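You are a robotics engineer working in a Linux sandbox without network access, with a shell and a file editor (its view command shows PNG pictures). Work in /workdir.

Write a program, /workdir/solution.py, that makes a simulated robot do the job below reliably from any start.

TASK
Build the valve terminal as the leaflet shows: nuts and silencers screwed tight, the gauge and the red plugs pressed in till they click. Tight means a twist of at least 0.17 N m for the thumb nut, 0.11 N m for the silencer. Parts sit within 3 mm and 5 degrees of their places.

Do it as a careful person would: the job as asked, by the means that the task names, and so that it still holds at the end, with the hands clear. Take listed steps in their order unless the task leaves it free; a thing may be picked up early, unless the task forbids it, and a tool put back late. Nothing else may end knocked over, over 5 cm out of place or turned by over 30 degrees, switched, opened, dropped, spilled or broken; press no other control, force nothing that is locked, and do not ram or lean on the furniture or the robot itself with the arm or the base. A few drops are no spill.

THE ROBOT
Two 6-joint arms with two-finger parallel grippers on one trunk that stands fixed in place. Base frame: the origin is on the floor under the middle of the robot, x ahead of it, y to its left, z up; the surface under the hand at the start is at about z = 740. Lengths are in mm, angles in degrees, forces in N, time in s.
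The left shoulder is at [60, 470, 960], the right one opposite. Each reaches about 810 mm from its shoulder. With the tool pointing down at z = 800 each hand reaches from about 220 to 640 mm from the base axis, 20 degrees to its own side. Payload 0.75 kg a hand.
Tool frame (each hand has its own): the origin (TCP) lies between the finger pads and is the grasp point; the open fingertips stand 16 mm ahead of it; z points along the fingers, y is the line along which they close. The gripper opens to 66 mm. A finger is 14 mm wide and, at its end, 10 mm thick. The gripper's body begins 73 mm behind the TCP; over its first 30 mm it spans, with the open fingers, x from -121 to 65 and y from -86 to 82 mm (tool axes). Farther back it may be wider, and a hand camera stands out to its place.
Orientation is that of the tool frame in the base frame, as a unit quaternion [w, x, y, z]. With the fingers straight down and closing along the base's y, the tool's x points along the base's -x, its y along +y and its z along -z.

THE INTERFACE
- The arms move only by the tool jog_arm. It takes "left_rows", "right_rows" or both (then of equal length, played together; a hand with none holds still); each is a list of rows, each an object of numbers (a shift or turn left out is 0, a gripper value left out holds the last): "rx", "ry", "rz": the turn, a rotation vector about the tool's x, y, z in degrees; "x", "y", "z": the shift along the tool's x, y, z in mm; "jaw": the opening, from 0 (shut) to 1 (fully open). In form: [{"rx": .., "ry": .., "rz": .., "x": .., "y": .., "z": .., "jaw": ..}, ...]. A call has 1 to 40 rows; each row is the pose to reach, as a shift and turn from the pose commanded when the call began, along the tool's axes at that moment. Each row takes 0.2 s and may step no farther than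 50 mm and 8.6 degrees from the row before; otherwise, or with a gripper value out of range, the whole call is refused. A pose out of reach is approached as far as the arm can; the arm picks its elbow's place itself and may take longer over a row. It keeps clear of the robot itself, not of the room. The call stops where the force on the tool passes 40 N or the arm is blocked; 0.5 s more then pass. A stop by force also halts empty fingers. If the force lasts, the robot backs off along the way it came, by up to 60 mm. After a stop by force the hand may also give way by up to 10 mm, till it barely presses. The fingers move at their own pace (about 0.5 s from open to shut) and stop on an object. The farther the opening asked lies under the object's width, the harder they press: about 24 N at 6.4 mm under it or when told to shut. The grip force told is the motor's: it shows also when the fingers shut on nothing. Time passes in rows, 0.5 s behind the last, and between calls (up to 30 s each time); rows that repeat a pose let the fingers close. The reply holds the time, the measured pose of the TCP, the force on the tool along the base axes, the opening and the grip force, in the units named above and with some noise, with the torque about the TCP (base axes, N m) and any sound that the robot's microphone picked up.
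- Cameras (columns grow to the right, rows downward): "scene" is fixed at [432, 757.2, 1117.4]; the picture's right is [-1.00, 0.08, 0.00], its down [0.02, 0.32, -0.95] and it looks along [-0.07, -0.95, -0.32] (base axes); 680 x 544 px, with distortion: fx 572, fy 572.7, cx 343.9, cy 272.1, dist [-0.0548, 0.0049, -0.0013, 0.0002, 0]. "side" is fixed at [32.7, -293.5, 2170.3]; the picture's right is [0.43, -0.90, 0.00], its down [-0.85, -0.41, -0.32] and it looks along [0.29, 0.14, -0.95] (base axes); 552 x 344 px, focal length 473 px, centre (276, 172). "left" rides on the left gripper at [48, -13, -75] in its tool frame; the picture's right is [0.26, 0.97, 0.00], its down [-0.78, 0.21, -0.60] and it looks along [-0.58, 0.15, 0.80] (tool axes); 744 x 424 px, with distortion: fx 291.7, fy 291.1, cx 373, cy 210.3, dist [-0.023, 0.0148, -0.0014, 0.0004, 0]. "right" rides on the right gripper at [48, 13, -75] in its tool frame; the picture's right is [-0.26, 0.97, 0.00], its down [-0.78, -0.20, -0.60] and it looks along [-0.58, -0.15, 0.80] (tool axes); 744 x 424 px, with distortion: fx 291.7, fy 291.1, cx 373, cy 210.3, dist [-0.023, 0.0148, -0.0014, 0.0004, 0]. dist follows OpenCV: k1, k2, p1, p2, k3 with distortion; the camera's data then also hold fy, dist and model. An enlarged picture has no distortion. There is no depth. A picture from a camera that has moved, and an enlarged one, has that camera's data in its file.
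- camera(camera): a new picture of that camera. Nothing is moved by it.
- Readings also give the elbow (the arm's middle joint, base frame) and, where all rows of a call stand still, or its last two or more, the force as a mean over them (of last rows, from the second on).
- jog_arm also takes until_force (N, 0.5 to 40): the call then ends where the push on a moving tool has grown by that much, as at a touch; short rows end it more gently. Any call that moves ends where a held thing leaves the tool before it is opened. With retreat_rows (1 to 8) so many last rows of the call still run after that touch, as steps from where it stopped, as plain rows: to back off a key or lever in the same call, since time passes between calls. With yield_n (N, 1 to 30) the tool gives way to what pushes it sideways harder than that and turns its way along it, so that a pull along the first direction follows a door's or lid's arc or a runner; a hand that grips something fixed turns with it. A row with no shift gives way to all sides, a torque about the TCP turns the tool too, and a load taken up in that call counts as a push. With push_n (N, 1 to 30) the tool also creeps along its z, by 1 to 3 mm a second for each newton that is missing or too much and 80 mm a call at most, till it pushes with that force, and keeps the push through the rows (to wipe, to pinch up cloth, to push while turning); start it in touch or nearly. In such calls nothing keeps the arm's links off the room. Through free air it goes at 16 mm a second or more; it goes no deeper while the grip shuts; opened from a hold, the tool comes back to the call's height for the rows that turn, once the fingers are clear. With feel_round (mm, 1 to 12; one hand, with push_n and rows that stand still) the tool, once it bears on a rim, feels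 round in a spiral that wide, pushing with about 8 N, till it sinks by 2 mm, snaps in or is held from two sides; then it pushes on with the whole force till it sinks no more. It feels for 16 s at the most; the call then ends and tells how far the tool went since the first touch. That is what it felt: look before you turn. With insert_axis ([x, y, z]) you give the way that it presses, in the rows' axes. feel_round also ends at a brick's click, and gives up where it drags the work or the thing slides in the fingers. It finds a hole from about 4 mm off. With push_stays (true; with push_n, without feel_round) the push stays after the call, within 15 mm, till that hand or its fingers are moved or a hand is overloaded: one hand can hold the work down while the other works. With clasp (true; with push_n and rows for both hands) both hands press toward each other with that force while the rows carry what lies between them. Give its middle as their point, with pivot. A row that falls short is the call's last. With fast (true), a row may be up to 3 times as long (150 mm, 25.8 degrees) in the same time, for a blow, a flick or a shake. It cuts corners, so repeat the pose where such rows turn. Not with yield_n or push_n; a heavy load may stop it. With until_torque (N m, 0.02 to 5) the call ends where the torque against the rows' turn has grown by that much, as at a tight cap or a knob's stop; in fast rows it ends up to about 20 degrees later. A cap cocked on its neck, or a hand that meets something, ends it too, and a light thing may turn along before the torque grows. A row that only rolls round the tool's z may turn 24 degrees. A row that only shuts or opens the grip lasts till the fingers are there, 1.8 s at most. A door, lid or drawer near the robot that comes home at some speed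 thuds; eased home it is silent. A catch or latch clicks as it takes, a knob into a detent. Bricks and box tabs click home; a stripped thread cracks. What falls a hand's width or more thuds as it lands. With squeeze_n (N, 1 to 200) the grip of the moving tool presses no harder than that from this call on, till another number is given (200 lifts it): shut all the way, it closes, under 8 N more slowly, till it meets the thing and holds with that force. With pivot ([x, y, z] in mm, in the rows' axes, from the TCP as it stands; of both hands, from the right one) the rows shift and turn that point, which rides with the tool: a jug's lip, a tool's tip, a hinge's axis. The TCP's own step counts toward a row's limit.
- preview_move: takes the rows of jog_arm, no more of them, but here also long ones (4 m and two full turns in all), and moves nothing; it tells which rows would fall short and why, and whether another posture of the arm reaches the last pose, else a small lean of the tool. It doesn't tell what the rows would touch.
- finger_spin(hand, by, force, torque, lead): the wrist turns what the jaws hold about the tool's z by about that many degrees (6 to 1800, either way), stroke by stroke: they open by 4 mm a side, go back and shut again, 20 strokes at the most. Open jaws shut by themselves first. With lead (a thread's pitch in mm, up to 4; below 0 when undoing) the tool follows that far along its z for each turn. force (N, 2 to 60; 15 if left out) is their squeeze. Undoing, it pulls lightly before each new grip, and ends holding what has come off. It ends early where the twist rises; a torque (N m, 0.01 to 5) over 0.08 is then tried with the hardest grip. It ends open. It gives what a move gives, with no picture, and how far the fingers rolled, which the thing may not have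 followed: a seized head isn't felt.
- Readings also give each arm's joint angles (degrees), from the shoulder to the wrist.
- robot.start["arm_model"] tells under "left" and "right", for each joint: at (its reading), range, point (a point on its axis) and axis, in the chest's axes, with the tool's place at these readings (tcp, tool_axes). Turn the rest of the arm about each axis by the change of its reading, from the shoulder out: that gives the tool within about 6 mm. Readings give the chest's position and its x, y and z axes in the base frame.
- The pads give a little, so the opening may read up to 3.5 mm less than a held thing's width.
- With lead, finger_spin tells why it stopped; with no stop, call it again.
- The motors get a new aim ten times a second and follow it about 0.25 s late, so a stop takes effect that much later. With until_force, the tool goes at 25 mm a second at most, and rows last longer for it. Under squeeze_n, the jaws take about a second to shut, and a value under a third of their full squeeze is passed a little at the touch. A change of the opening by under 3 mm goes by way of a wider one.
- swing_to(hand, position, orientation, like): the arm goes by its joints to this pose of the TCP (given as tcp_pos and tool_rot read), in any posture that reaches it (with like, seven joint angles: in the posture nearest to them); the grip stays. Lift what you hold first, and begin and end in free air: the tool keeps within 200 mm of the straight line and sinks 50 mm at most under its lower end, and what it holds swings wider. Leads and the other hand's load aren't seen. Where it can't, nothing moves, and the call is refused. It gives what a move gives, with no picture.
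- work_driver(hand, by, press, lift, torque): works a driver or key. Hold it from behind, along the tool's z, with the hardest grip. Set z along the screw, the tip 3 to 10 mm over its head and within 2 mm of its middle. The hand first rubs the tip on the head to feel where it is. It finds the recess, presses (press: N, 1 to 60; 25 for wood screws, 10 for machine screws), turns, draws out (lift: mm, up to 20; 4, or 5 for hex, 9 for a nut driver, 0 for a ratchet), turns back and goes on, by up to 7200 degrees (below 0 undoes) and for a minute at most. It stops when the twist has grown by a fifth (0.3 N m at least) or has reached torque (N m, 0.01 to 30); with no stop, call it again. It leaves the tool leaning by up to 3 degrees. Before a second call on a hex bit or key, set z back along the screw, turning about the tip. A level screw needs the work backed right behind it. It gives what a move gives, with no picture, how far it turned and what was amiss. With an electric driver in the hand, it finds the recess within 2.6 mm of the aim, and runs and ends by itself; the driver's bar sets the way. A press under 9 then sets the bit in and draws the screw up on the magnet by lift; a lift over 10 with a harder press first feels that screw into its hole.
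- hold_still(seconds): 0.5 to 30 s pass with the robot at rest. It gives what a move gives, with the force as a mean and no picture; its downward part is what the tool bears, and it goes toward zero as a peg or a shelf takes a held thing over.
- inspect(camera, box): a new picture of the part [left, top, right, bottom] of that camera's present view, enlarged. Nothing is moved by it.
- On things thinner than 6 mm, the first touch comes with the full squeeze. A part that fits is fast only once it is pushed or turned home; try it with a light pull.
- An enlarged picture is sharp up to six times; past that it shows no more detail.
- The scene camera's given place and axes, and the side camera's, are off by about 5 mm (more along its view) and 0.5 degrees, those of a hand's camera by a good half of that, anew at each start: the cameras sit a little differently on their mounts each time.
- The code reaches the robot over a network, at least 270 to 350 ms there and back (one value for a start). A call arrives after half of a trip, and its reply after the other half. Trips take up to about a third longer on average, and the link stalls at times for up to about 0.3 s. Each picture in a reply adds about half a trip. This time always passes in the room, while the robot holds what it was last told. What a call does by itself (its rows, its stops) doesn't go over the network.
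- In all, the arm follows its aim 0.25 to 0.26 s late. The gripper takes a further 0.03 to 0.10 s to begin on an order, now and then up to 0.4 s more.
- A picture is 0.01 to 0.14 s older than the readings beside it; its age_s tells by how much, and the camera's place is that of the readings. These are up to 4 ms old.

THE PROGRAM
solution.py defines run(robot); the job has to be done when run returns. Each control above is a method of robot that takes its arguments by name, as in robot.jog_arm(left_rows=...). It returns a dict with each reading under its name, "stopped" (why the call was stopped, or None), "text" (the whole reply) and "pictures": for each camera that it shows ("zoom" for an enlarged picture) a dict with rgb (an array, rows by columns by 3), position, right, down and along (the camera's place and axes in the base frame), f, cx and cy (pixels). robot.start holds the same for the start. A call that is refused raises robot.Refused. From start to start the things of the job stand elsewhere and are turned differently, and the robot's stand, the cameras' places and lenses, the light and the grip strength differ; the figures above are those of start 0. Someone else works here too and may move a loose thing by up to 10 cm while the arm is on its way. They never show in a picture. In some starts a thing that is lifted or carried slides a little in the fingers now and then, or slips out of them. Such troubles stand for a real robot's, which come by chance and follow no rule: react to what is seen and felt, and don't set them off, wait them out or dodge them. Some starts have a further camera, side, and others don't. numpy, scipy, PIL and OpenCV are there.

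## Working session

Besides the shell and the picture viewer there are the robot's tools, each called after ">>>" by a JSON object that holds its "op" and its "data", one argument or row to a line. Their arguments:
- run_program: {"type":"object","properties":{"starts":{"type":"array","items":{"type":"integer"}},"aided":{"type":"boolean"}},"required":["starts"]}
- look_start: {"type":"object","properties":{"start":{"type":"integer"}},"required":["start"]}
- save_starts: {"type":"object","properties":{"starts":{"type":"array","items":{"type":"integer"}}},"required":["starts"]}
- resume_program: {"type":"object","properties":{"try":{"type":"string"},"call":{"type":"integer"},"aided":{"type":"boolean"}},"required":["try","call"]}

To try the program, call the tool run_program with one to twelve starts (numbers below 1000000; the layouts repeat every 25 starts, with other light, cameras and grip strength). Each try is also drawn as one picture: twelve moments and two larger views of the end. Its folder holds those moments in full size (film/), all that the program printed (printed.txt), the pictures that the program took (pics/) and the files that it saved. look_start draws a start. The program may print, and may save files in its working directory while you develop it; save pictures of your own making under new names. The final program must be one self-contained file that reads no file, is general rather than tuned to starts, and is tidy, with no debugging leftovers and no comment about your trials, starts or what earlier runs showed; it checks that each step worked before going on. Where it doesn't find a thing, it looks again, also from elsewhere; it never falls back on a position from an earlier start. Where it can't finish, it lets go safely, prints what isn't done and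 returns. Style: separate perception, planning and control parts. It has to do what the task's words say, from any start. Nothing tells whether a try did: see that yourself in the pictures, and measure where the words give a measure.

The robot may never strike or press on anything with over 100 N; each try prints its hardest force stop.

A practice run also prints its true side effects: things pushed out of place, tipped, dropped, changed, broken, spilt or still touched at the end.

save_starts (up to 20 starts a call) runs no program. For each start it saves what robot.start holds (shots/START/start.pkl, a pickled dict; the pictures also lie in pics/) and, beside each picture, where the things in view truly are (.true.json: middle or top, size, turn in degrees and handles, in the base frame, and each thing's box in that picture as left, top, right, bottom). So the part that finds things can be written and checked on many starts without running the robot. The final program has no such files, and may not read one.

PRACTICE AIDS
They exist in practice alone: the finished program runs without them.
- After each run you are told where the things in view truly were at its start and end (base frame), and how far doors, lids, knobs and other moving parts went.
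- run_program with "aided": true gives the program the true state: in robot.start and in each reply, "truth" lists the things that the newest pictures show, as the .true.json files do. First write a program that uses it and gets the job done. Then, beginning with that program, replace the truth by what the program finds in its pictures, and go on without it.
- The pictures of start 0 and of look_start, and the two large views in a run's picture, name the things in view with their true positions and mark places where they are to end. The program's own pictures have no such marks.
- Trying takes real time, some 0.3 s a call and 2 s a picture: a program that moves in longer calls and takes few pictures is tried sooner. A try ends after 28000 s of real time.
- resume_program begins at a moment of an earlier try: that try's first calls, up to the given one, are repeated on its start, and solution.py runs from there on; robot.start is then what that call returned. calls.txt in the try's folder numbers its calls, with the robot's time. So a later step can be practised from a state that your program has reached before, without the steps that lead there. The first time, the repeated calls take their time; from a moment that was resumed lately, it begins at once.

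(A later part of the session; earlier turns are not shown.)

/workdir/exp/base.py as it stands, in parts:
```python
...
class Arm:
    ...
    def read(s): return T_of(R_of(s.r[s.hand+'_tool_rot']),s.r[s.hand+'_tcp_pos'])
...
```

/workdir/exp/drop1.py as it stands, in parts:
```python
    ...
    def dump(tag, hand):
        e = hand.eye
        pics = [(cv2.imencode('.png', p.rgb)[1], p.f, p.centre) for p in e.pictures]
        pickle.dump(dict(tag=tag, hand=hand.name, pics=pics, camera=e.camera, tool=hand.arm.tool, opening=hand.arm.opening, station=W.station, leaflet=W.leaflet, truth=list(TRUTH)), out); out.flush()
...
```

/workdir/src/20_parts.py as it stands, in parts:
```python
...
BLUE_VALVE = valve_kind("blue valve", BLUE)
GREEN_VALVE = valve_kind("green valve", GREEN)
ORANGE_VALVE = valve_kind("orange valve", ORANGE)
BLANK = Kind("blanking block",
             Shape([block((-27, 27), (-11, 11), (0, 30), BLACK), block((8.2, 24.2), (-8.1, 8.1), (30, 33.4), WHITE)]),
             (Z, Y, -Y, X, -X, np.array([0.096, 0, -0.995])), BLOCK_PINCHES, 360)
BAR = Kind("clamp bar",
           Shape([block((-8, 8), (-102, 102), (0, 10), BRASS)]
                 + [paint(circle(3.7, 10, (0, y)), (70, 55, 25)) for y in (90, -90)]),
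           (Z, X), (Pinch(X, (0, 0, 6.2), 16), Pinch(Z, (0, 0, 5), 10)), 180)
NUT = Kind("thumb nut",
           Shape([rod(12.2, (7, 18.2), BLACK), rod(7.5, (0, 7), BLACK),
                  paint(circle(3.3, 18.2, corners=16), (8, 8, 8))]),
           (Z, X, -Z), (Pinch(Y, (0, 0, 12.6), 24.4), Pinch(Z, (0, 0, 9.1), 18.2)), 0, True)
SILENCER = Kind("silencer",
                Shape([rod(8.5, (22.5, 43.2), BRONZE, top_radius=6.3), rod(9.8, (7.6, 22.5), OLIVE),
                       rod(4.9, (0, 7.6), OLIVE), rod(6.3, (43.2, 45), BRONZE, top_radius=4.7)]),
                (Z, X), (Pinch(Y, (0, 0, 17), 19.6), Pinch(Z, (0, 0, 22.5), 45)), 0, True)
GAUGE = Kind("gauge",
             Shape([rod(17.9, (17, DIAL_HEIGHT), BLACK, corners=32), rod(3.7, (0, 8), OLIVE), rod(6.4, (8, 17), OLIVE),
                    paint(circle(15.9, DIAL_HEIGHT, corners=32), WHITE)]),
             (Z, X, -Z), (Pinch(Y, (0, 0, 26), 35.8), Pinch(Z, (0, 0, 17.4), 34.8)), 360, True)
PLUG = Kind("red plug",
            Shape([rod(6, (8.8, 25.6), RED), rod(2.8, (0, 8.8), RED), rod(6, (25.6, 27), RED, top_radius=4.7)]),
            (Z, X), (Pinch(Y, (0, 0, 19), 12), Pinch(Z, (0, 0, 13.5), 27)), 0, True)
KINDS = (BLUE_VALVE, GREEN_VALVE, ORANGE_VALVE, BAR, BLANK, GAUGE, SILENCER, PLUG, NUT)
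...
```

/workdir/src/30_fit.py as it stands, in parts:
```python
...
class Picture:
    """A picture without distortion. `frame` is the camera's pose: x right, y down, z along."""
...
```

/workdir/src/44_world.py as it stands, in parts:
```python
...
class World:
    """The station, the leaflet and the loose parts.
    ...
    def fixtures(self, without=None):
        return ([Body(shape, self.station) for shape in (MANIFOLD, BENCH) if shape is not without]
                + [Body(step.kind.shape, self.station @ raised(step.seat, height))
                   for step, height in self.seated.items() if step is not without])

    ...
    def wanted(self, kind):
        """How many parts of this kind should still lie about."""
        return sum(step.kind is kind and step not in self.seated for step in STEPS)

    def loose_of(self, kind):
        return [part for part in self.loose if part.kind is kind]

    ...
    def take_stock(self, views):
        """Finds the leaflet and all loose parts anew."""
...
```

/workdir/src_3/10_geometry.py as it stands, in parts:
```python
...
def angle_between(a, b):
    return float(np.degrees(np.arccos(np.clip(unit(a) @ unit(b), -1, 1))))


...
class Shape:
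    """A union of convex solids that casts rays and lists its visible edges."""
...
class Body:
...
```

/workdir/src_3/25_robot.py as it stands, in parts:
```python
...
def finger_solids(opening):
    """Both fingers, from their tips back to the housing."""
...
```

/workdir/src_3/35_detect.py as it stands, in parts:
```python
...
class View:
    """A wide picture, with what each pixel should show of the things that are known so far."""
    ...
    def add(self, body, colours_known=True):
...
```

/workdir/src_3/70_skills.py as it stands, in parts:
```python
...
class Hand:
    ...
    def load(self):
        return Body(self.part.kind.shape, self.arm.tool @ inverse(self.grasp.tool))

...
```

```bash
cd /workdir && cat src/60_arm.py
```

```text
# ======================================================================================
# Control: one arm, whose joints rest short of their aim by their friction
# ======================================================================================

class Trouble(Exception):
    """Something did not go as planned."""


def quaternion(rotation):
    x, y, z, w = Rotation.from_matrix(rotation).as_quat()
    return [float(w), float(x), float(y), float(z)]


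class Arm:
    """`aim` is what the joints were last told, `joints` what they read, and `tool` is where the hand truly is.

    `way` is the direction in which each joint last moved, and `heard` gathers the sounds picked up."""

    RUN_UP = np.array([0.4, 0.7, 0.8, 0.8, 0.8, 0.8])
    STIFFNESS = np.array([1.5, 4.6, 4.0, 0.25, 0.65, 0.25])
    MOST_SHOULDER = 69.8
    LIGHT_PUSH = 1.5
    REFUSED = "refused"
    CENTRE = np.zeros(3)

    def __init__(self, robot, hand, calibration):
        self.robot, self.hand, self.calibration = robot, hand, calibration
        self.linkage = calibration.linkages[hand]
        self.heard = ""
        self.free_twists = [0.07] * 3
        self._read(robot.start)
        self.aim = self.joints
        self.way = np.ones(6)

    def _read(self, reply):
        coarse = np.delete(reply[self.hand + "_joint angles"], 2)
        fine = self.linkage.backward(read_pose(reply, self.hand), coarse)
        self.joints = coarse if np.abs(fine - coarse).max() > 1 else fine
        self.opening = reply[self.hand + "_gripper_width"]
        self.is_squeezing = reply[self.hand + "_finger_force"] > 5
        self.torque = np.array(reply[self.hand + "_wrist_torque"])
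        self.heard += str(reply.get("heard") or "")

    @property
    def tool(self):
        return self.calibration.tool(self.hand, self.joints)

    def joints_for(self, tools):
        return self.calibration.joints_for(self.hand, tools)

    @property
    def roll(self):
        """The wrist's reading, counted in the way that tightens a screw."""
        return self.joints[5] * self.linkage.sense[5]

    def roll_for(self, tool):
        return self.joints_for(tool)[5] * self.linkage.sense[5]

    @property
    def twist(self):
        """The torque against tightening, the wrist's own friction included."""
        return -self.torque @ self.tool[:3, 2]

    @property
    def friction(self):
        """The twist that shows when the wrist rolls against nothing."""
        return float(np.clip(np.median(self.free_twists), 0.04, 0.15))

    @property
    def has_clicked(self):
        """Whether a part has been heard to snap in, and not to pop out since."""
        return self.heard.rfind("snap") > self.heard.rfind("pop")

    def _lag(self, way, joints):
        """How far beyond their aim joints rest that have been rising (way 1) or falling (-1), or on average (0)."""
        reach = self.linkage.reach(joints)
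        rising = np.array([-0.15, 0.002 * (reach - 330), -0.08, -0.22, -0.15, -0.2])
        falling = np.array([0.17, 0.0055 * reach, 0.8, 0.18, 0.28, 0.2])
        return (rising * (1 + way) + falling * (1 - way)) / 2

    def _within_range(self, aim):
        return np.clip(aim, [-170, -100, 16, -170, 5, -172], [170, self.MOST_SHOULDER, 172, 170, 124, 172])

    def jog(self, rows, **options):
        """Returns why the move was stopped or refused, if it was."""
        try:
            reply = self.robot.jog_arm(**{self.hand + "_rows": rows}, **options)
        except self.robot.Refused:
            return self.REFUSED
        self._read(reply)
        return reply["stopped"]

    def _settle(self, stopped, aim):
        """Takes note of the aim with which a move ended; one that was stopped or fell short is a trouble."""
        self.aim = aim
        if stopped or np.abs(self.joints - aim).max() > 8:
            self.aim = self.joints
            self._swing_to(self.resting_aim(self.joints))
            raise Trouble(f"the {self.hand} arm did not get where it should ({stopped or 'it fell short'})")

    def _swing_to(self, aim):
        """Returns why the move was stopped or refused, if it was."""
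        tool = self.linkage.forward(aim)
        try:
            reply = self.robot.swing_to(hand=self.hand, position=tool[:3, 3].tolist(),
                                        orientation=quaternion(tool[:3, :3]), like=np.insert(aim, 2, 0).tolist())
        except self.robot.Refused:
            return self.REFUSED
        self._read(reply)
        self.aim = self.joints if reply["stopped"] else aim
        return reply["stopped"]

    def play(self, aims, opening=None):
        """Sends joint aims as rows, with more rows between those that lie far apart."""
        steps, last = [], self.aim
        for aim in map(self._within_range, aims):
            tools = [self.linkage.forward(joints) for joints in np.linspace(last, aim, 5)]
            change = 4 * np.max([np.abs(pose_twist(inverse(a) @ b)) for a, b in itertools.pairwise(tools)], axis=0)
            count = int(max(np.linalg.norm(change[:3]) / 44, np.linalg.norm(change[3:]) / 7.7,
                            np.abs(aim - last).max() / 8)) + 1
            steps += list(np.linspace(last, aim, count + 1)[1:])
            last = aim
        for first in range(0, len(steps), 40):
            back = inverse(self.linkage.forward(self.aim))
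            rows = [dict(zip(("x", "y", "z", "rx", "ry", "rz"), pose_twist(back @ self.linkage.forward(aim)).tolist()))
                    for aim in steps[first:first + 40]]
            if opening is not None:
                rows[0]["jaw"] = float(np.clip(opening / FULL_OPENING, 0, 1))
            self._settle(self.jog(rows), steps[first:first + 40][-1])

    def swing(self, aim):
        """Aims at these joint angles by the robot's own means, which is more exact than rows and makes the aim known."""
        aim = self._within_range(aim)
        stopped = self._swing_to(aim)
        if stopped == self.REFUSED:
            self.play([aim] * 2)
        else:
            self._settle(stopped, aim)

    def follow(self, path, opening=None):
        """Follows joint angles, each joint's aim leading it by its lag."""
        aims, turning_point = [], self.joints
        for joints in path:
            self.way = np.where((joints - turning_point) * self.way < -0.15, -self.way, self.way)
            turning_point = np.where((joints - turning_point) * self.way > 0, joints, turning_point)
            aims.append(joints - self._lag(self.way, joints))
        self.play(aims + aims[-1:], opening)

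    def go_straight(self, tool, step=9.0):
        begin = self.tool
        change = pose_twist(inverse(begin) @ tool)
        count = int(max(np.linalg.norm(change[:3]) / step, np.linalg.norm(change[3:]) / 5)) + 1
        self.follow([self.joints_for(begin @ twist_pose(change * share)) for share in np.linspace(0, 1, count + 1)[1:]])

    def travel(self, tools, goal, opening=None):
        """Goes straight up to the first pose, along them all and straight down to the goal."""
        if tools[0, 2, 3] > self.tool[2, 3] + 4:
            self.go_straight(tools[0])
        self.follow(self.joints_for(tools[1:]), opening)
        if tools[-1, 2, 3] > goal[2, 3] + 2:
            self.go_straight(goal)

    def _jacobian(self, tip):
        """How one degree of each joint shifts the tip (a point in the tool's frame) and turns the tool."""
        twists = self.linkage.twists(self.joints + self.calibration.offsets(self.hand))
        return adjoint(pose(-apply(self.tool, tip))) @ twists

    def arrive(self, tool, tip=CENTRE):
        """Comes to the pose with a short run-up that leaves all joints ready to go on downward.

        Waist and forearm are left ready for opposite sides, so that `steer` can go either way."""
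        goal = self.joints_for(tool)
        way = np.where(self.joints_for(raised(tool, -10)) - goal < -0.05, -1.0, 1.0)
        shifts = self._jacobian(tip)[:3]
        way[:3] = -way[3] * np.sign(shifts[:, 0] @ shifts[:, 3]), 1, 1
        self.swing(goal - way * self.RUN_UP - self._lag(-way, goal))
        self.swing(goal - self._lag(way, goal))
        self.way = way
        note("arrive", self.miss(tool, tip), self.joints - goal, self.joints - self.aim)

    def miss(self, tool, tip=CENTRE):
        """The shift of the tip and the turn that would bring the hand to the pose, in the base frame."""
        now = self.tool
        return np.r_[apply(tool, tip) - apply(now, tip), turn_vector(tool[:3, :3] @ now[:3, :3].T)]

    def height_over(self, tool, tip=CENTRE):
        return -self.miss(tool, tip)[2]

    def aside_of(self, tool, tip=CENTRE):
        return np.hypot(*self.miss(tool, tip)[:2])

    def steer(self, tool, tip, lever):
        """Steps toward a near pose without turning any joint back. An error of yaw counts as at `lever` mm."""
        weights = np.array([1, 1, 0.4, 0.5, 0.5, np.radians(max(lever, 15))])
        steps = nnls(weights[:, None] * self._jacobian(tip) * self.way, weights * self.miss(tool, tip))[0]
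        self.swing(self.aim + steps * self.way)
        note("steer", self.miss(tool, tip))

    def descend(self, tool, tip=CENTRE, lever=20.0, to=0.0, give=3.0):
        """Steers down till the tip is `to` mm above its place in that pose, or till something holds it back by `give`
        mm. Returns the height that is left."""
        height, held_back = self.height_over(tool, tip), 0.0
        for _ in range(20):
            if height < to + 0.5 or held_back > give:
                break
            wanted = max(to, height - np.clip(0.55 * (height - to), 2.2, 12))
            self.steer(raised(tool, wanted), tip, lever)
            step, height = height - wanted, self.height_over(tool, tip)
            held_back = np.clip(held_back + height - wanted, -4, np.inf if height - wanted > 0.5 * step else 0)
        return height

    def resting_aim(self, joints):
        """The aim at which the arm stays at these joint angles and presses on nothing."""
        return joints - self._lag(0, joints)

    def relax(self):
        self.swing(self.resting_aim(self.joints))

    def lean(self):
        """Gets the arm ready to sink, pressing down lightly and to no side."""
        aim = self.joints - self._lag(np.eye(6)[1], self.joints)
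        self.swing(aim - np.degrees(self._jacobian(self.CENTRE)[2]) / 1000 * self.LIGHT_PUSH / self.STIFFNESS)

    def grip(self, opening):
        self.play([self.aim] * 2, opening)

    def swivel(self, axis, angle):
        """Turns the hand about the z axis of that frame, keeping whatever push it has."""
        tools = axis @ yawed(np.linspace(0, angle, int(abs(angle) / 7) + 2)) @ inverse(axis) @ self.tool
        self.play(self.joints_for(tools) + self.aim - self.joints)

    def _rolled_aim(self, by):
        return self.aim + np.eye(6)[5] * by * self.linkage.sense[5]

    def spin(self, by, pace, until_torque=None):
        """Rolls the hand by `pace` degrees a row; returns whether the torque stopped it."""
        rows = [{"rz": float(angle)} for angle in np.linspace(0, by, int(abs(by) / pace) + 2)[1:]]
        stopped = self.jog(rows, **({"until_torque": until_torque} if until_torque else {}))
        resisted = "torque grew" in str(stopped)
        if resisted:
            self._swing_to(self.resting_aim(self.joints))
        else:
            self._settle(stopped, self._rolled_aim(by))
            if by > 0:
                self.free_twists.append(self.twist)
        return resisted

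    def wrench(self, by):
        """Rolls the hand a little further, and returns the twist that it then puts on what it holds."""
        self.swing(self._rolled_aim(by))
        return self.twist - self.friction

    def feel_in(self, force):
        """Lets the robot feel round for a hole, push the part in and stay on it; returns whether it felt it go in."""
        downward = -self.linkage.forward(self.joints)[2, :3]
        stopped = self.jog([{}] * 3, push_n=force, feel_round=4, insert_axis=downward.tolist())
        self.aim = self.joints
        self.lean()
        return "sank" in str(stopped)
```

```bash
cd /workdir && cat > tmp/vw.py <<'E'
import glob, pickle
exec(''.join(open(f).read() for f in sorted(glob.glob('/workdir/src/[1-5]*.py')))+open('/workdir/exp/dev.py').read())
def views_of(start):
    out = []
    with open(glob.glob('/workdir/runs/029_start%d/views.pkl' % start)[0], 'rb') as f:
        while True:
            try: out.append(pickle.load(f))
            except EOFError: return out
def picture_of(p):
    pic = Picture.__new__(Picture)
    pic.rgb = cv2.imdecode(p[0], 1); pic.f = p[1]; pic.centre = p[2]; pic.size = np.array(pic.rgb.shape[1::-1]); pic._blurred = {}
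    return pic
STARTS = (125,126,127,128,130,131,132,133,137,143,147)
E
cat > tmp/h1.py <<'E'
exec(open('/workdir/tmp/vw.py').read())
for s in STARTS:
    V = views_of(s)
    st = V[0]['station']
    print(s, len(V), st[:3,3])
    last = None
    for v in V:
        if v['tag'] != 'survey' and (last is None or v['tag'] != last):
            last = v['tag']; t = v['tag']
            print('   ', t['name'], t['centre'], 'yaw', t['yaw'], 'tilt', t['tilt'], sum(w['tag'] == t for w in V), [k for k in t if k not in ('name','centre','yaw','tilt')] if s == 125 else '')
print(V[-1]['tag'])
E
./py tmp/h1.py
```

```text
125 39 [373.6  -88.9  775.82]
    blanking plug [-199.0, -750.0, 6.0] yaw 89.0 tilt 90 1 ['size', 'foot_top_z']
    thumb nut [361.0, -356.0, 749.0] yaw 35.0 tilt 180 4 ['size', 'foot_top_z']
    silencer [455.0, -352.0, 750.0] yaw 176.0 tilt 90 4 ['size', 'foot_top_z']
    silencer [519.0, -323.0, 750.0] yaw 134.0 tilt 90 4 ['size', 'foot_top_z']
    thumb nut [200.0, -258.0, 9.0] yaw 75.0 tilt 180 1 ['size', 'foot_top_z']
    clamp bar [473.0, -67.0, 745.0] yaw -116.0 tilt 0 4 ['size', 'foot_top_z']
    pressure gauge [280.0, 70.0, 758.0] yaw -124.0 tilt 90 4 ['size', 'foot_top_z']
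    solenoid valve [393.0, 89.0, 751.0] yaw 92.0 tilt 90 4 ['size', 'foot_top_z']
    solenoid valve [321.0, 118.0, 759.0] yaw -177.0 tilt 152 4 ['size', 'foot_top_z']
126 53 [420.94 -36.04 776.03]
    blanking plug [619.0, -319.0, 746.0] yaw 76.0 tilt 90 4 
    silencer [587.0, -307.0, 750.0] yaw 166.0 tilt 90 4 
    solenoid valve [347.0, -301.0, 751.0] yaw -39.0 tilt 90 4 
    thumb nut [425.0, -294.0, 753.0] yaw -119.0 tilt 90 4 
    blanking block [540.0, -199.0, 767.0] yaw 40.0 tilt 90 4 
    blanking plug [482.0, -120.0, 746.0] yaw -56.0 tilt 90 4 
    thumb nut [618.0, -76.0, 749.0] yaw 32.0 tilt 180 4 
    pressure gauge [649.0, 130.0, 758.0] yaw -126.0 tilt 90 4 
    solenoid valve [359.0, 147.0, 751.0] yaw 42.0 tilt 90 4 
    solenoid valve [522.0, 196.0, 751.0] yaw 94.0 tilt 90 4 
    clamp bar [594.0, 207.0, 745.0] yaw 140.0 tilt 180 4 
127 49 [425.44 -38.81 775.65]
    blanking plug [461.0, -548.0, 746.0] yaw 1.0 tilt 90 4 
    silencer [383.0, -316.0, 750.0] yaw 147.0 tilt 90 4 
    pressure gauge [335.0, -298.0, 758.0] yaw 126.0 tilt 90 4 
    thumb nut [451.0, -287.0, 751.0] yaw -61.0 tilt 52 4 
    silencer [549.0, -136.0, 750.0] yaw 12.0 tilt 90 4 
    clamp bar [639.0, 60.0, 745.0] yaw -95.0 tilt 0 4 
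    solenoid valve [500.0, 75.0, 751.0] yaw -17.0 tilt 90 4 
    blanking block [393.0, 160.0, 751.0] yaw 176.0 tilt 90 4 
    solenoid valve [536.0, 172.0, 751.0] yaw 17.0 tilt 90 4 
    solenoid valve [479.0, 329.0, 751.0] yaw 120.0 tilt 90 4 
128 46 [425.05 -35.35 775.63]
    silencer [590.0, -660.0, 10.0] yaw -129.0 tilt 90 4 
    solenoid valve [433.0, -288.0, 768.0] yaw 154.0 tilt 11 4 
    thumb nut [493.0, -256.0, 749.0] yaw -137.0 tilt 180 4 
    silencer [572.0, -111.0, 750.0] yaw -125.0 tilt 90 4 
    pressure gauge [583.0, -75.0, 758.0] yaw 149.0 tilt 90 4 
    thumb nut [533.0, -64.0, 749.0] yaw -173.0 tilt 180 4 
    blanking plug [414.0, -6.0, 6.0] yaw 154.0 tilt 90 1 
    clamp bar [509.0, 95.0, 745.0] yaw 115.0 tilt 180 4 
    solenoid valve [392.0, 248.0, 751.0] yaw 48.0 tilt 90 4 
    solenoid valve [479.0, 284.0, 759.0] yaw 172.0 tilt 152 4 
130 36 [373.1  -86.13 776.07]
    pressure gauge [275.0, -413.0, 757.0] yaw -177.0 tilt 180 3 
    clamp bar [385.0, -322.0, 779.0] yaw 110.0 tilt 93 4 
    silencer [266.0, -319.0, 750.0] yaw -11.0 tilt 100 4 
    thumb nut [460.0, -262.0, 749.0] yaw -173.0 tilt 180 4 
    blanking plug [456.0, -15.0, 746.0] yaw -109.0 tilt 90 4 
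    solenoid valve [494.0, 103.0, 751.0] yaw 147.0 tilt 90 4 
    solenoid valve [651.0, 175.0, 751.0] yaw -27.0 tilt 90 4 
131 53 [417.8  -34.92 776.41]
    pressure gauge [360.0, -381.0, 758.0] yaw 99.0 tilt 90 4 
    blanking plug [360.0, -287.0, 746.0] yaw -51.0 tilt 90 4 
    thumb nut [450.0, -266.0, 759.0] yaw 30.0 tilt 52 4 
    silencer [605.0, -244.0, 750.0] yaw 52.0 tilt 100 4 
    silencer [513.0, -184.0, 750.0] yaw -125.0 tilt 100 4 
    thumb nut [637.0, -154.0, 749.0] yaw 10.0 tilt 180 4 
    clamp bar [578.0, -40.0, 745.0] yaw -101.0 tilt 0 4 
    solenoid valve [493.0, -28.0, 751.0] yaw 179.0 tilt 90 4 
    blanking block [409.0, 97.0, 759.0] yaw 85.0 tilt 90 4 
    solenoid valve [479.0, 117.0, 755.0] yaw -134.0 tilt 101 4 
    solenoid valve [382.0, 144.0, 751.0] yaw -96.0 tilt 90 4 
132 49 [419.   -42.66 775.75]
    silencer [347.0, -344.0, 750.0] yaw -83.0 tilt 90 4 
    blanking plug [457.0, -308.0, 746.0] yaw 65.0 tilt 90 4 
    pressure gauge [577.0, -226.0, 758.0] yaw 22.0 tilt 90 4 
    thumb nut [476.0, -135.0, 753.0] yaw -37.0 tilt 90 4 
    silencer [571.0, -72.0, 750.0] yaw 100.0 tilt 100 4 
    thumb nut [659.0, -64.0, 13.0] yaw -25.0 tilt 90 4 
    solenoid valve [523.0, 81.0, 751.0] yaw -70.0 tilt 90 4 
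    solenoid valve [443.0, 116.0, 756.0] yaw -90.0 tilt 103 4 
    clamp bar [540.0, 131.0, 745.0] yaw -36.0 tilt 0 4 
    blanking block [449.0, 157.0, 751.0] yaw -123.0 tilt 90 4 
133 49 [373.17 -91.89 775.94]
    thumb nut [667.0, -467.0, 753.0] yaw 20.0 tilt 90 4 
    blanking plug [484.0, -331.0, 746.0] yaw 103.0 tilt 90 4 
    pressure gauge [487.0, -305.0, 757.0] yaw 23.0 tilt 180 4 
    silencer [451.0, -118.0, 750.0] yaw 16.0 tilt 90 4 
    thumb nut [474.0, -118.0, 749.0] yaw 161.0 tilt 180 4 
    solenoid valve [535.0, -116.0, 751.0] yaw 111.0 tilt 90 4 
    silencer [312.0, 44.0, 758.0] yaw -99.0 tilt 90 4 
    solenoid valve [489.0, 45.0, 751.0] yaw 63.0 tilt 90 4 
    solenoid valve [393.0, 61.0, 757.0] yaw -79.0 tilt 79 4 
    clamp bar [355.0, 73.0, 768.0] yaw -63.0 tilt 13 4 
137 46 [430.39 -90.53 775.8 ]
    silencer [429.0, -348.0, 750.0] yaw -157.0 tilt 90 4 
    silencer [373.0, -338.0, 750.0] yaw 36.0 tilt 100 4 
    thumb nut [497.0, -238.0, 753.0] yaw -120.0 tilt 90 4 
    thumb nut [492.0, -170.0, 751.0] yaw 58.0 tilt 57 4 
    blanking plug [482.0, -142.0, 754.0] yaw 178.0 tilt 180 4 
    pressure gauge [489.0, -115.0, 758.0] yaw -52.0 tilt 90 4 
    solenoid valve [168.0, -45.0, 45.0] yaw 162.0 tilt 4 1 
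    clamp bar [509.0, 59.0, 763.0] yaw -35.0 tilt 91 4 
    solenoid valve [464.0, 90.0, 751.0] yaw -5.0 tilt 90 4 
    solenoid valve [429.0, 166.0, 767.0] yaw -4.0 tilt 90 4 
143 40 [370.03 -90.01 775.71]
    blanking plug [637.0, -549.0, 746.0] yaw -93.0 tilt 90 4 
    thumb nut [262.0, -486.0, 753.0] yaw 91.0 tilt 90 3 
    silencer [535.0, -245.0, 750.0] yaw -67.0 tilt 90 4 
    silencer [614.0, -240.0, 750.0] yaw 120.0 tilt 90 4 
    pressure gauge [496.0, -99.0, 757.0] yaw -145.0 tilt 180 4 
    solenoid valve [449.0, 42.0, 751.0] yaw -149.0 tilt 90 4 
    clamp bar [371.0, 72.0, 748.0] yaw 9.0 tilt 90 4 
    solenoid valve [437.0, 120.0, 751.0] yaw 127.0 tilt 90 4 
147 45 [375.51 -90.64 776.39]
    silencer [366.0, -312.0, 766.0] yaw 107.0 tilt 50 4 
    pressure gauge [495.0, -265.0, 758.0] yaw 87.0 tilt 90 4 
    clamp bar [521.0, -112.0, 745.0] yaw 30.0 tilt 0 4 
    thumb nut [343.0, -1.0, 789.0] yaw 102.0 tilt 90 4 
    blanking plug [468.0, 17.0, 746.0] yaw 8.0 tilt 90 4 
    thumb nut [488.0, 37.0, 749.0] yaw -172.0 tilt 180 4 
    blanking block [319.0, 57.0, 758.0] yaw 90.0 tilt 81 4 
    silencer [63.0, 108.0, 150.0] yaw -127.0 tilt 90 4 
    solenoid valve [384.0, 179.0, 751.0] yaw -83.0 tilt 90 4 
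{'name': 'solenoid valve', 'centre': [384.0, 179.0, 751.0], 'size': [22.0, 54.0, 46.0], 'yaw': -83.0, 'tilt': 90, 'foot_top_z': [740.0, 762.0]}
```

```bash
cd /workdir && cat > tmp/h2.py <<'E'
exec(open('/workdir/tmp/vw.py').read())
import sys
s = int(sys.argv[1])
V = views_of(s)
ims = []
for v in V:
    if v['tag'] != 'survey' and v['tag']['centre'][2] > 700:
        im = picture_of(v['pics'][-1]).rgb[:, :, ::-1]
        im = cv2.resize(im, (300, 171), interpolation=cv2.INTER_AREA)
        cv2.putText(im, '%s %d' % (v['tag']['name'][:12], v['tag']['tilt']), (3, 12), 0, 0.45, (0, 255, 255), 1)
        ims.append(im)
while len(ims) % 4: ims.append(ims[0] * 0)
cv2.imwrite('tmp/m.png', np.vstack([np.hstack(ims[i:i+4]) for i in range(0, len(ims), 4)]))
E
./py tmp/h2.py 131
```

```text
(no output)
```

View /workdir/tmp/m.png

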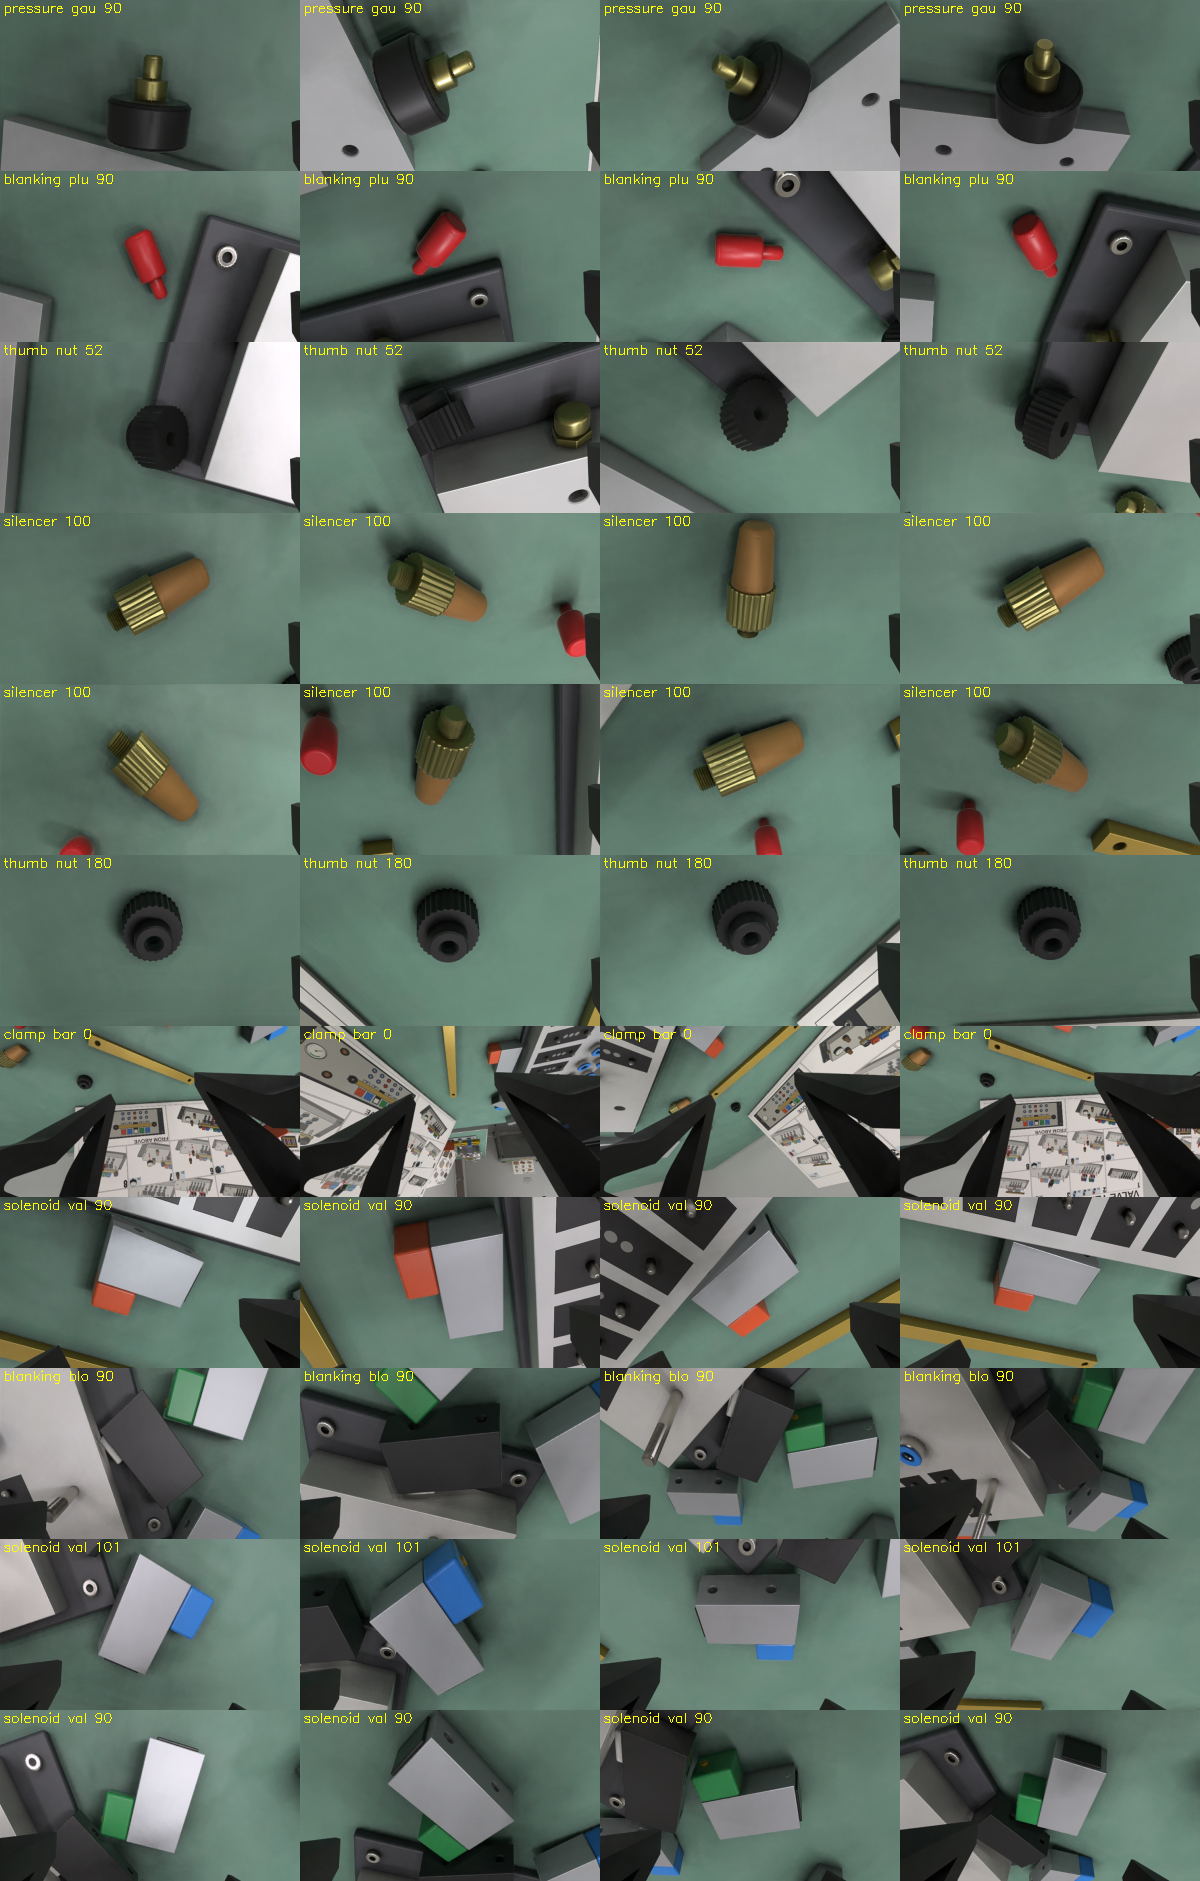

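```bash
cd /workdir && cat >> tmp/vw.py <<'E'
TN = {BAR: 'clamp bar', NUT: 'thumb nut', SILENCER: 'silencer', PLUG: 'blanking plug', GAUGE: 'pressure gauge', BLANK: 'blanking block', BLUE_VALVE: 'solenoid valve', GREEN_VALVE: 'solenoid valve', ORANGE_VALVE: 'solenoid valve'}
class Cal:
    def __init__(s, station): s.station = station
def make_view(v, W):
    view = View(picture_of(v['pics'][0]), v['camera'])
    view.add(Body(Shape(finger_solids(v['opening'])), v['tool']), colours_known=False)
    for body in W.fixtures(): view.add(body)
    return view
def things_of(V):
    out = []
    for v in V:
        if v['tag'] != 'survey' and v['tag']['centre'][2] > 700 and v['tag'] not in out: out.append(v['tag'])
    return out
def offset_of(st):
    return st[:3, 3] - np.array([min((374, 424), key=lambda x: abs(x - st[0, 3])), min((-38, -88, -138), key=lambda y: abs(y - st[1, 3])), 776])
E
cat > tmp/h3.py <<'E'
exec(open('/workdir/tmp/vw.py').read())
import sys
for s in map(int, sys.argv[1:]):
    V = views_of(s); W = World(Cal(V[0]['station'])); W.leaflet = V[0]['leaflet']
    t0 = time.time()
    views = [make_view(v, W) for v in V if v['tag'] == 'survey']
    W.take_stock(views)
    pickle.dump([(KINDS.index(p.kind), p.frame) for p in W.loose], open('tmp/stock%d.pkl' % s, 'wb'))
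    print(s, 'cpu %.1f' % (time.time() - t0), 'missing', [(k.name, W.wanted(k) - len(W.loose_of(k))) for k in KINDS if W.wanted(k) > len(W.loose_of(k))])
    for t in things_of(V):
        c = np.array(t['centre']) + offset_of(W.station)
        ps = [p for p in W.loose if TN[p.kind] == t['name']]
        if not ps: print('   ', t['name'], t['centre'], t['tilt'], 'NONE'); continue
        p = min(ps, key=lambda p: np.linalg.norm(p.middle - c))
        d = np.linalg.norm(p.middle - c); tilt = angle_between(p.frame[:3, 2], Z)
        if d > 6 or abs(tilt - t['tilt']) > 12: print('   ', t['name'], t['centre'], t['tilt'], 'off %.0f tilt %.0f' % (d, tilt))
E
(./py tmp/h3.py 125 126 127 128 130 131 > tmp/a.txt & ./py tmp/h3.py 132 133 137 143 147 > tmp/b.txt; wait); cat tmp/a.txt tmp/b.txt
echo; for r in runs/028_*; do grep -B12 "truth loose" $r/notes.txt | awk '/ fit /{if($0 !~ /manifold/){n=NF; last=$0; for(i=1;i<=NF;i++) if($i ~ /^0\.[0-9]+$|^1\.0$/){ if($i>best) best=$i; break}}} /truth loose/{print $6,$7,best; best=0} /^--/{best=0}'; done | awk '{k=$1" "$2; sub(/ \[.*/,"",k); a[k]=a[k]" "$NF} END{for(k in a) print k":"a[k]}' | cut -c1-400
```

```text
125 cpu 34.1 missing [('orange valve', 1), ('red plug', 1), ('thumb nut', 1)]
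    thumb nut [361.0, -356.0, 749.0] 180 off 2 tilt 0
    solenoid valve [393.0, 89.0, 751.0] 90 off 12 tilt 0
126 cpu 29.0 missing []
    thumb nut [425.0, -294.0, 753.0] 90 off 5 tilt 0
    thumb nut [618.0, -76.0, 749.0] 180 off 6 tilt 0
    solenoid valve [359.0, 147.0, 751.0] 90 off 12 tilt 0
    solenoid valve [522.0, 196.0, 751.0] 90 off 12 tilt 0
    clamp bar [594.0, 207.0, 745.0] 180 off 1 tilt 0
127 cpu 31.4 missing [('blue valve', 1)]
    thumb nut [451.0, -287.0, 751.0] 52 off 4 tilt 0
    blanking block [393.0, 160.0, 751.0] 90 off 6 tilt 0
    solenoid valve [536.0, 172.0, 751.0] 90 off 13 tilt 0
    solenoid valve [479.0, 329.0, 751.0] 90 off 166 tilt 0
128 cpu 30.0 missing [('blue valve', 1), ('silencer', 1), ('red plug', 1)]
    solenoid valve [433.0, -288.0, 768.0] 11 off 6 tilt 0
    thumb nut [493.0, -256.0, 749.0] 180 off 2 tilt 0
    thumb nut [533.0, -64.0, 749.0] 180 off 5 tilt 0
    clamp bar [509.0, 95.0, 745.0] 180 off 1 tilt 0
    solenoid valve [392.0, 248.0, 751.0] 90 off 13 tilt 0
    solenoid valve [479.0, 284.0, 759.0] 152 off 99 tilt 0
130 cpu 21.7 missing [('red plug', 1), ('thumb nut', 1)]
    clamp bar [385.0, -322.0, 779.0] 93 off 28 tilt 0
    thumb nut [460.0, -262.0, 749.0] 180 off 1 tilt 0
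    solenoid valve [651.0, 175.0, 751.0] 90 off 7 tilt 90
131 cpu 20.6 missing []
    pressure gauge [360.0, -381.0, 758.0] 90 off 500 tilt 90
    thumb nut [450.0, -266.0, 759.0] 52 off 216 tilt 0
    thumb nut [637.0, -154.0, 749.0] 180 off 3 tilt 0
    solenoid valve [493.0, -28.0, 751.0] 90 off 11 tilt 90
    blanking block [409.0, 97.0, 759.0] 90 off 485 tilt 0
    solenoid valve [479.0, 117.0, 755.0] 101 off 9 tilt 0
    solenoid valve [382.0, 144.0, 751.0] 90 off 12 tilt 0
132 cpu 26.5 missing [('thumb nut', 1)]
    blanking plug [457.0, -308.0, 746.0] 90 off 10 tilt 0
    thumb nut [476.0, -135.0, 753.0] 90 off 4 tilt 0
    solenoid valve [443.0, 116.0, 756.0] 103 off 10 tilt 0
    blanking block [449.0, 157.0, 751.0] 90 off 7 tilt 0
133 cpu 39.4 missing []
    thumb nut [667.0, -467.0, 753.0] 90 off 8 tilt 0
    blanking plug [484.0, -331.0, 746.0] 90 off 8 tilt 0
    thumb nut [474.0, -118.0, 749.0] 180 off 5 tilt 0
    solenoid valve [535.0, -116.0, 751.0] 90 off 16 tilt 0
    clamp bar [355.0, 73.0, 768.0] 13 off 24 tilt 0
137 cpu 31.3 missing [('green valve', 1)]
    thumb nut [497.0, -238.0, 753.0] 90 off 6 tilt 0
    thumb nut [492.0, -170.0, 751.0] 57 off 5 tilt 0
    blanking plug [482.0, -142.0, 754.0] 180 off 3 tilt 0
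    clamp bar [509.0, 59.0, 763.0] 91 off 17 tilt 90
    solenoid valve [429.0, 166.0, 767.0] 90 off 7 tilt 0
143 cpu 36.0 missing [('thumb nut', 2)]
    thumb nut [262.0, -486.0, 753.0] 90 NONE
    solenoid valve [449.0, 42.0, 751.0] 90 off 13 tilt 90
    clamp bar [371.0, 72.0, 748.0] 90 off 4 tilt 0
    solenoid valve [437.0, 120.0, 751.0] 90 off 15 tilt 0
147 cpu 21.6 missing [('silencer', 1)]
    silencer [366.0, -312.0, 766.0] 50 off 11 tilt 90
    thumb nut [488.0, 37.0, 749.0] 180 off 6 tilt 0
    blanking block [319.0, 57.0, 758.0] 81 off 10 tilt 90
    solenoid valve [384.0, 179.0, 751.0] 90 off 12 tilt 0

unseen: 0.18 0.65 0.49 0.57 0.57 0.56 0.61 0.56 0.57 0.59
gauge: 0.98 0.96 0.92 0.9 1.0 0.94 1.0 0.67 0.49 0.51 0.68 0.6 0.58 0.63 0.98 0.91 0.9 0.97 0.95 0.9 1.0 0.95 1.0
blue valve: 1.0 0.92 0.84 0.55 0.9 0.67 0.86 0.39 0.75 0.75 0.39 0.82 0.9 0.78 0.93 0.9 0.96 0.82 0.55 0.88 0.8 0.8 0.88 0.56 0.4 0.55 0.84 0.4 0.96 0.9 0.36
red plug: 1.0 1.0 1.0 1.0 1.0 1.0 1.0 1.0 1.0 1.0 1.0 1.0 0.99 0.96 1.0 1.0 1.0 1.0 1.0 1.0 1.0 1.0 1.0 1.0 1.0
orange valve: 0.33 0.87 0.93 0.92 0.93 0.5 0.86 0.9 0.9 0.95 0.86 0.93 0.95 0.97 0.91 0.93 0.33 0.92 0.84 0.56 0.93 0.91
valve unseen: 0.19 0.18 0.17 0.15 0.17 0.13 0.19 0.16 0.16 0.16 0.16
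clamp bar: 1.0 1.0 1.0 1.0 1.0 1.0 1.0 1.0 1.0 1.0 1.0 1.0 1.0 1.0 1.0 1.0 1.0 1.0 1.0 1.0 1.0 1.0 1.0 1.0 1.0 1.0 1.0 1.0 1.0 1.0
thumb nut: 0.93 0.92 0.65 0.99 0.97 0.96 0.98 0.96 0.99 0.96 0.92 0.91 0.95 0.95 0.99 0.57 0.96 0.63 0.74 0.92 0.95 0.97 0.96 0.96 0.95 0.97 0.98 0.84
silencer: 0.87 0.91 0.89 0.91 0.85 0.89 0.92 0.89 0.86 0.89 0.89 0.89 0.88 0.89 0.85 0.7 0.91 0.85 0.86 0.91 0.89 0.89 0.73 0.68
blanking block: 0.93 0.98 0.97 0.99 0.93 0.98 0.97 0.76 0.85 0.99 0.96 0.97 0.83 0.93 0.93 0.99 0.93 1.0 0.99 0.88 0.94
green valve: 0.94 0.88 0.93 0.93 0.94 0.95 0.99 0.95 0.8 1.0 0.95 0.95 0.33 0.92
```

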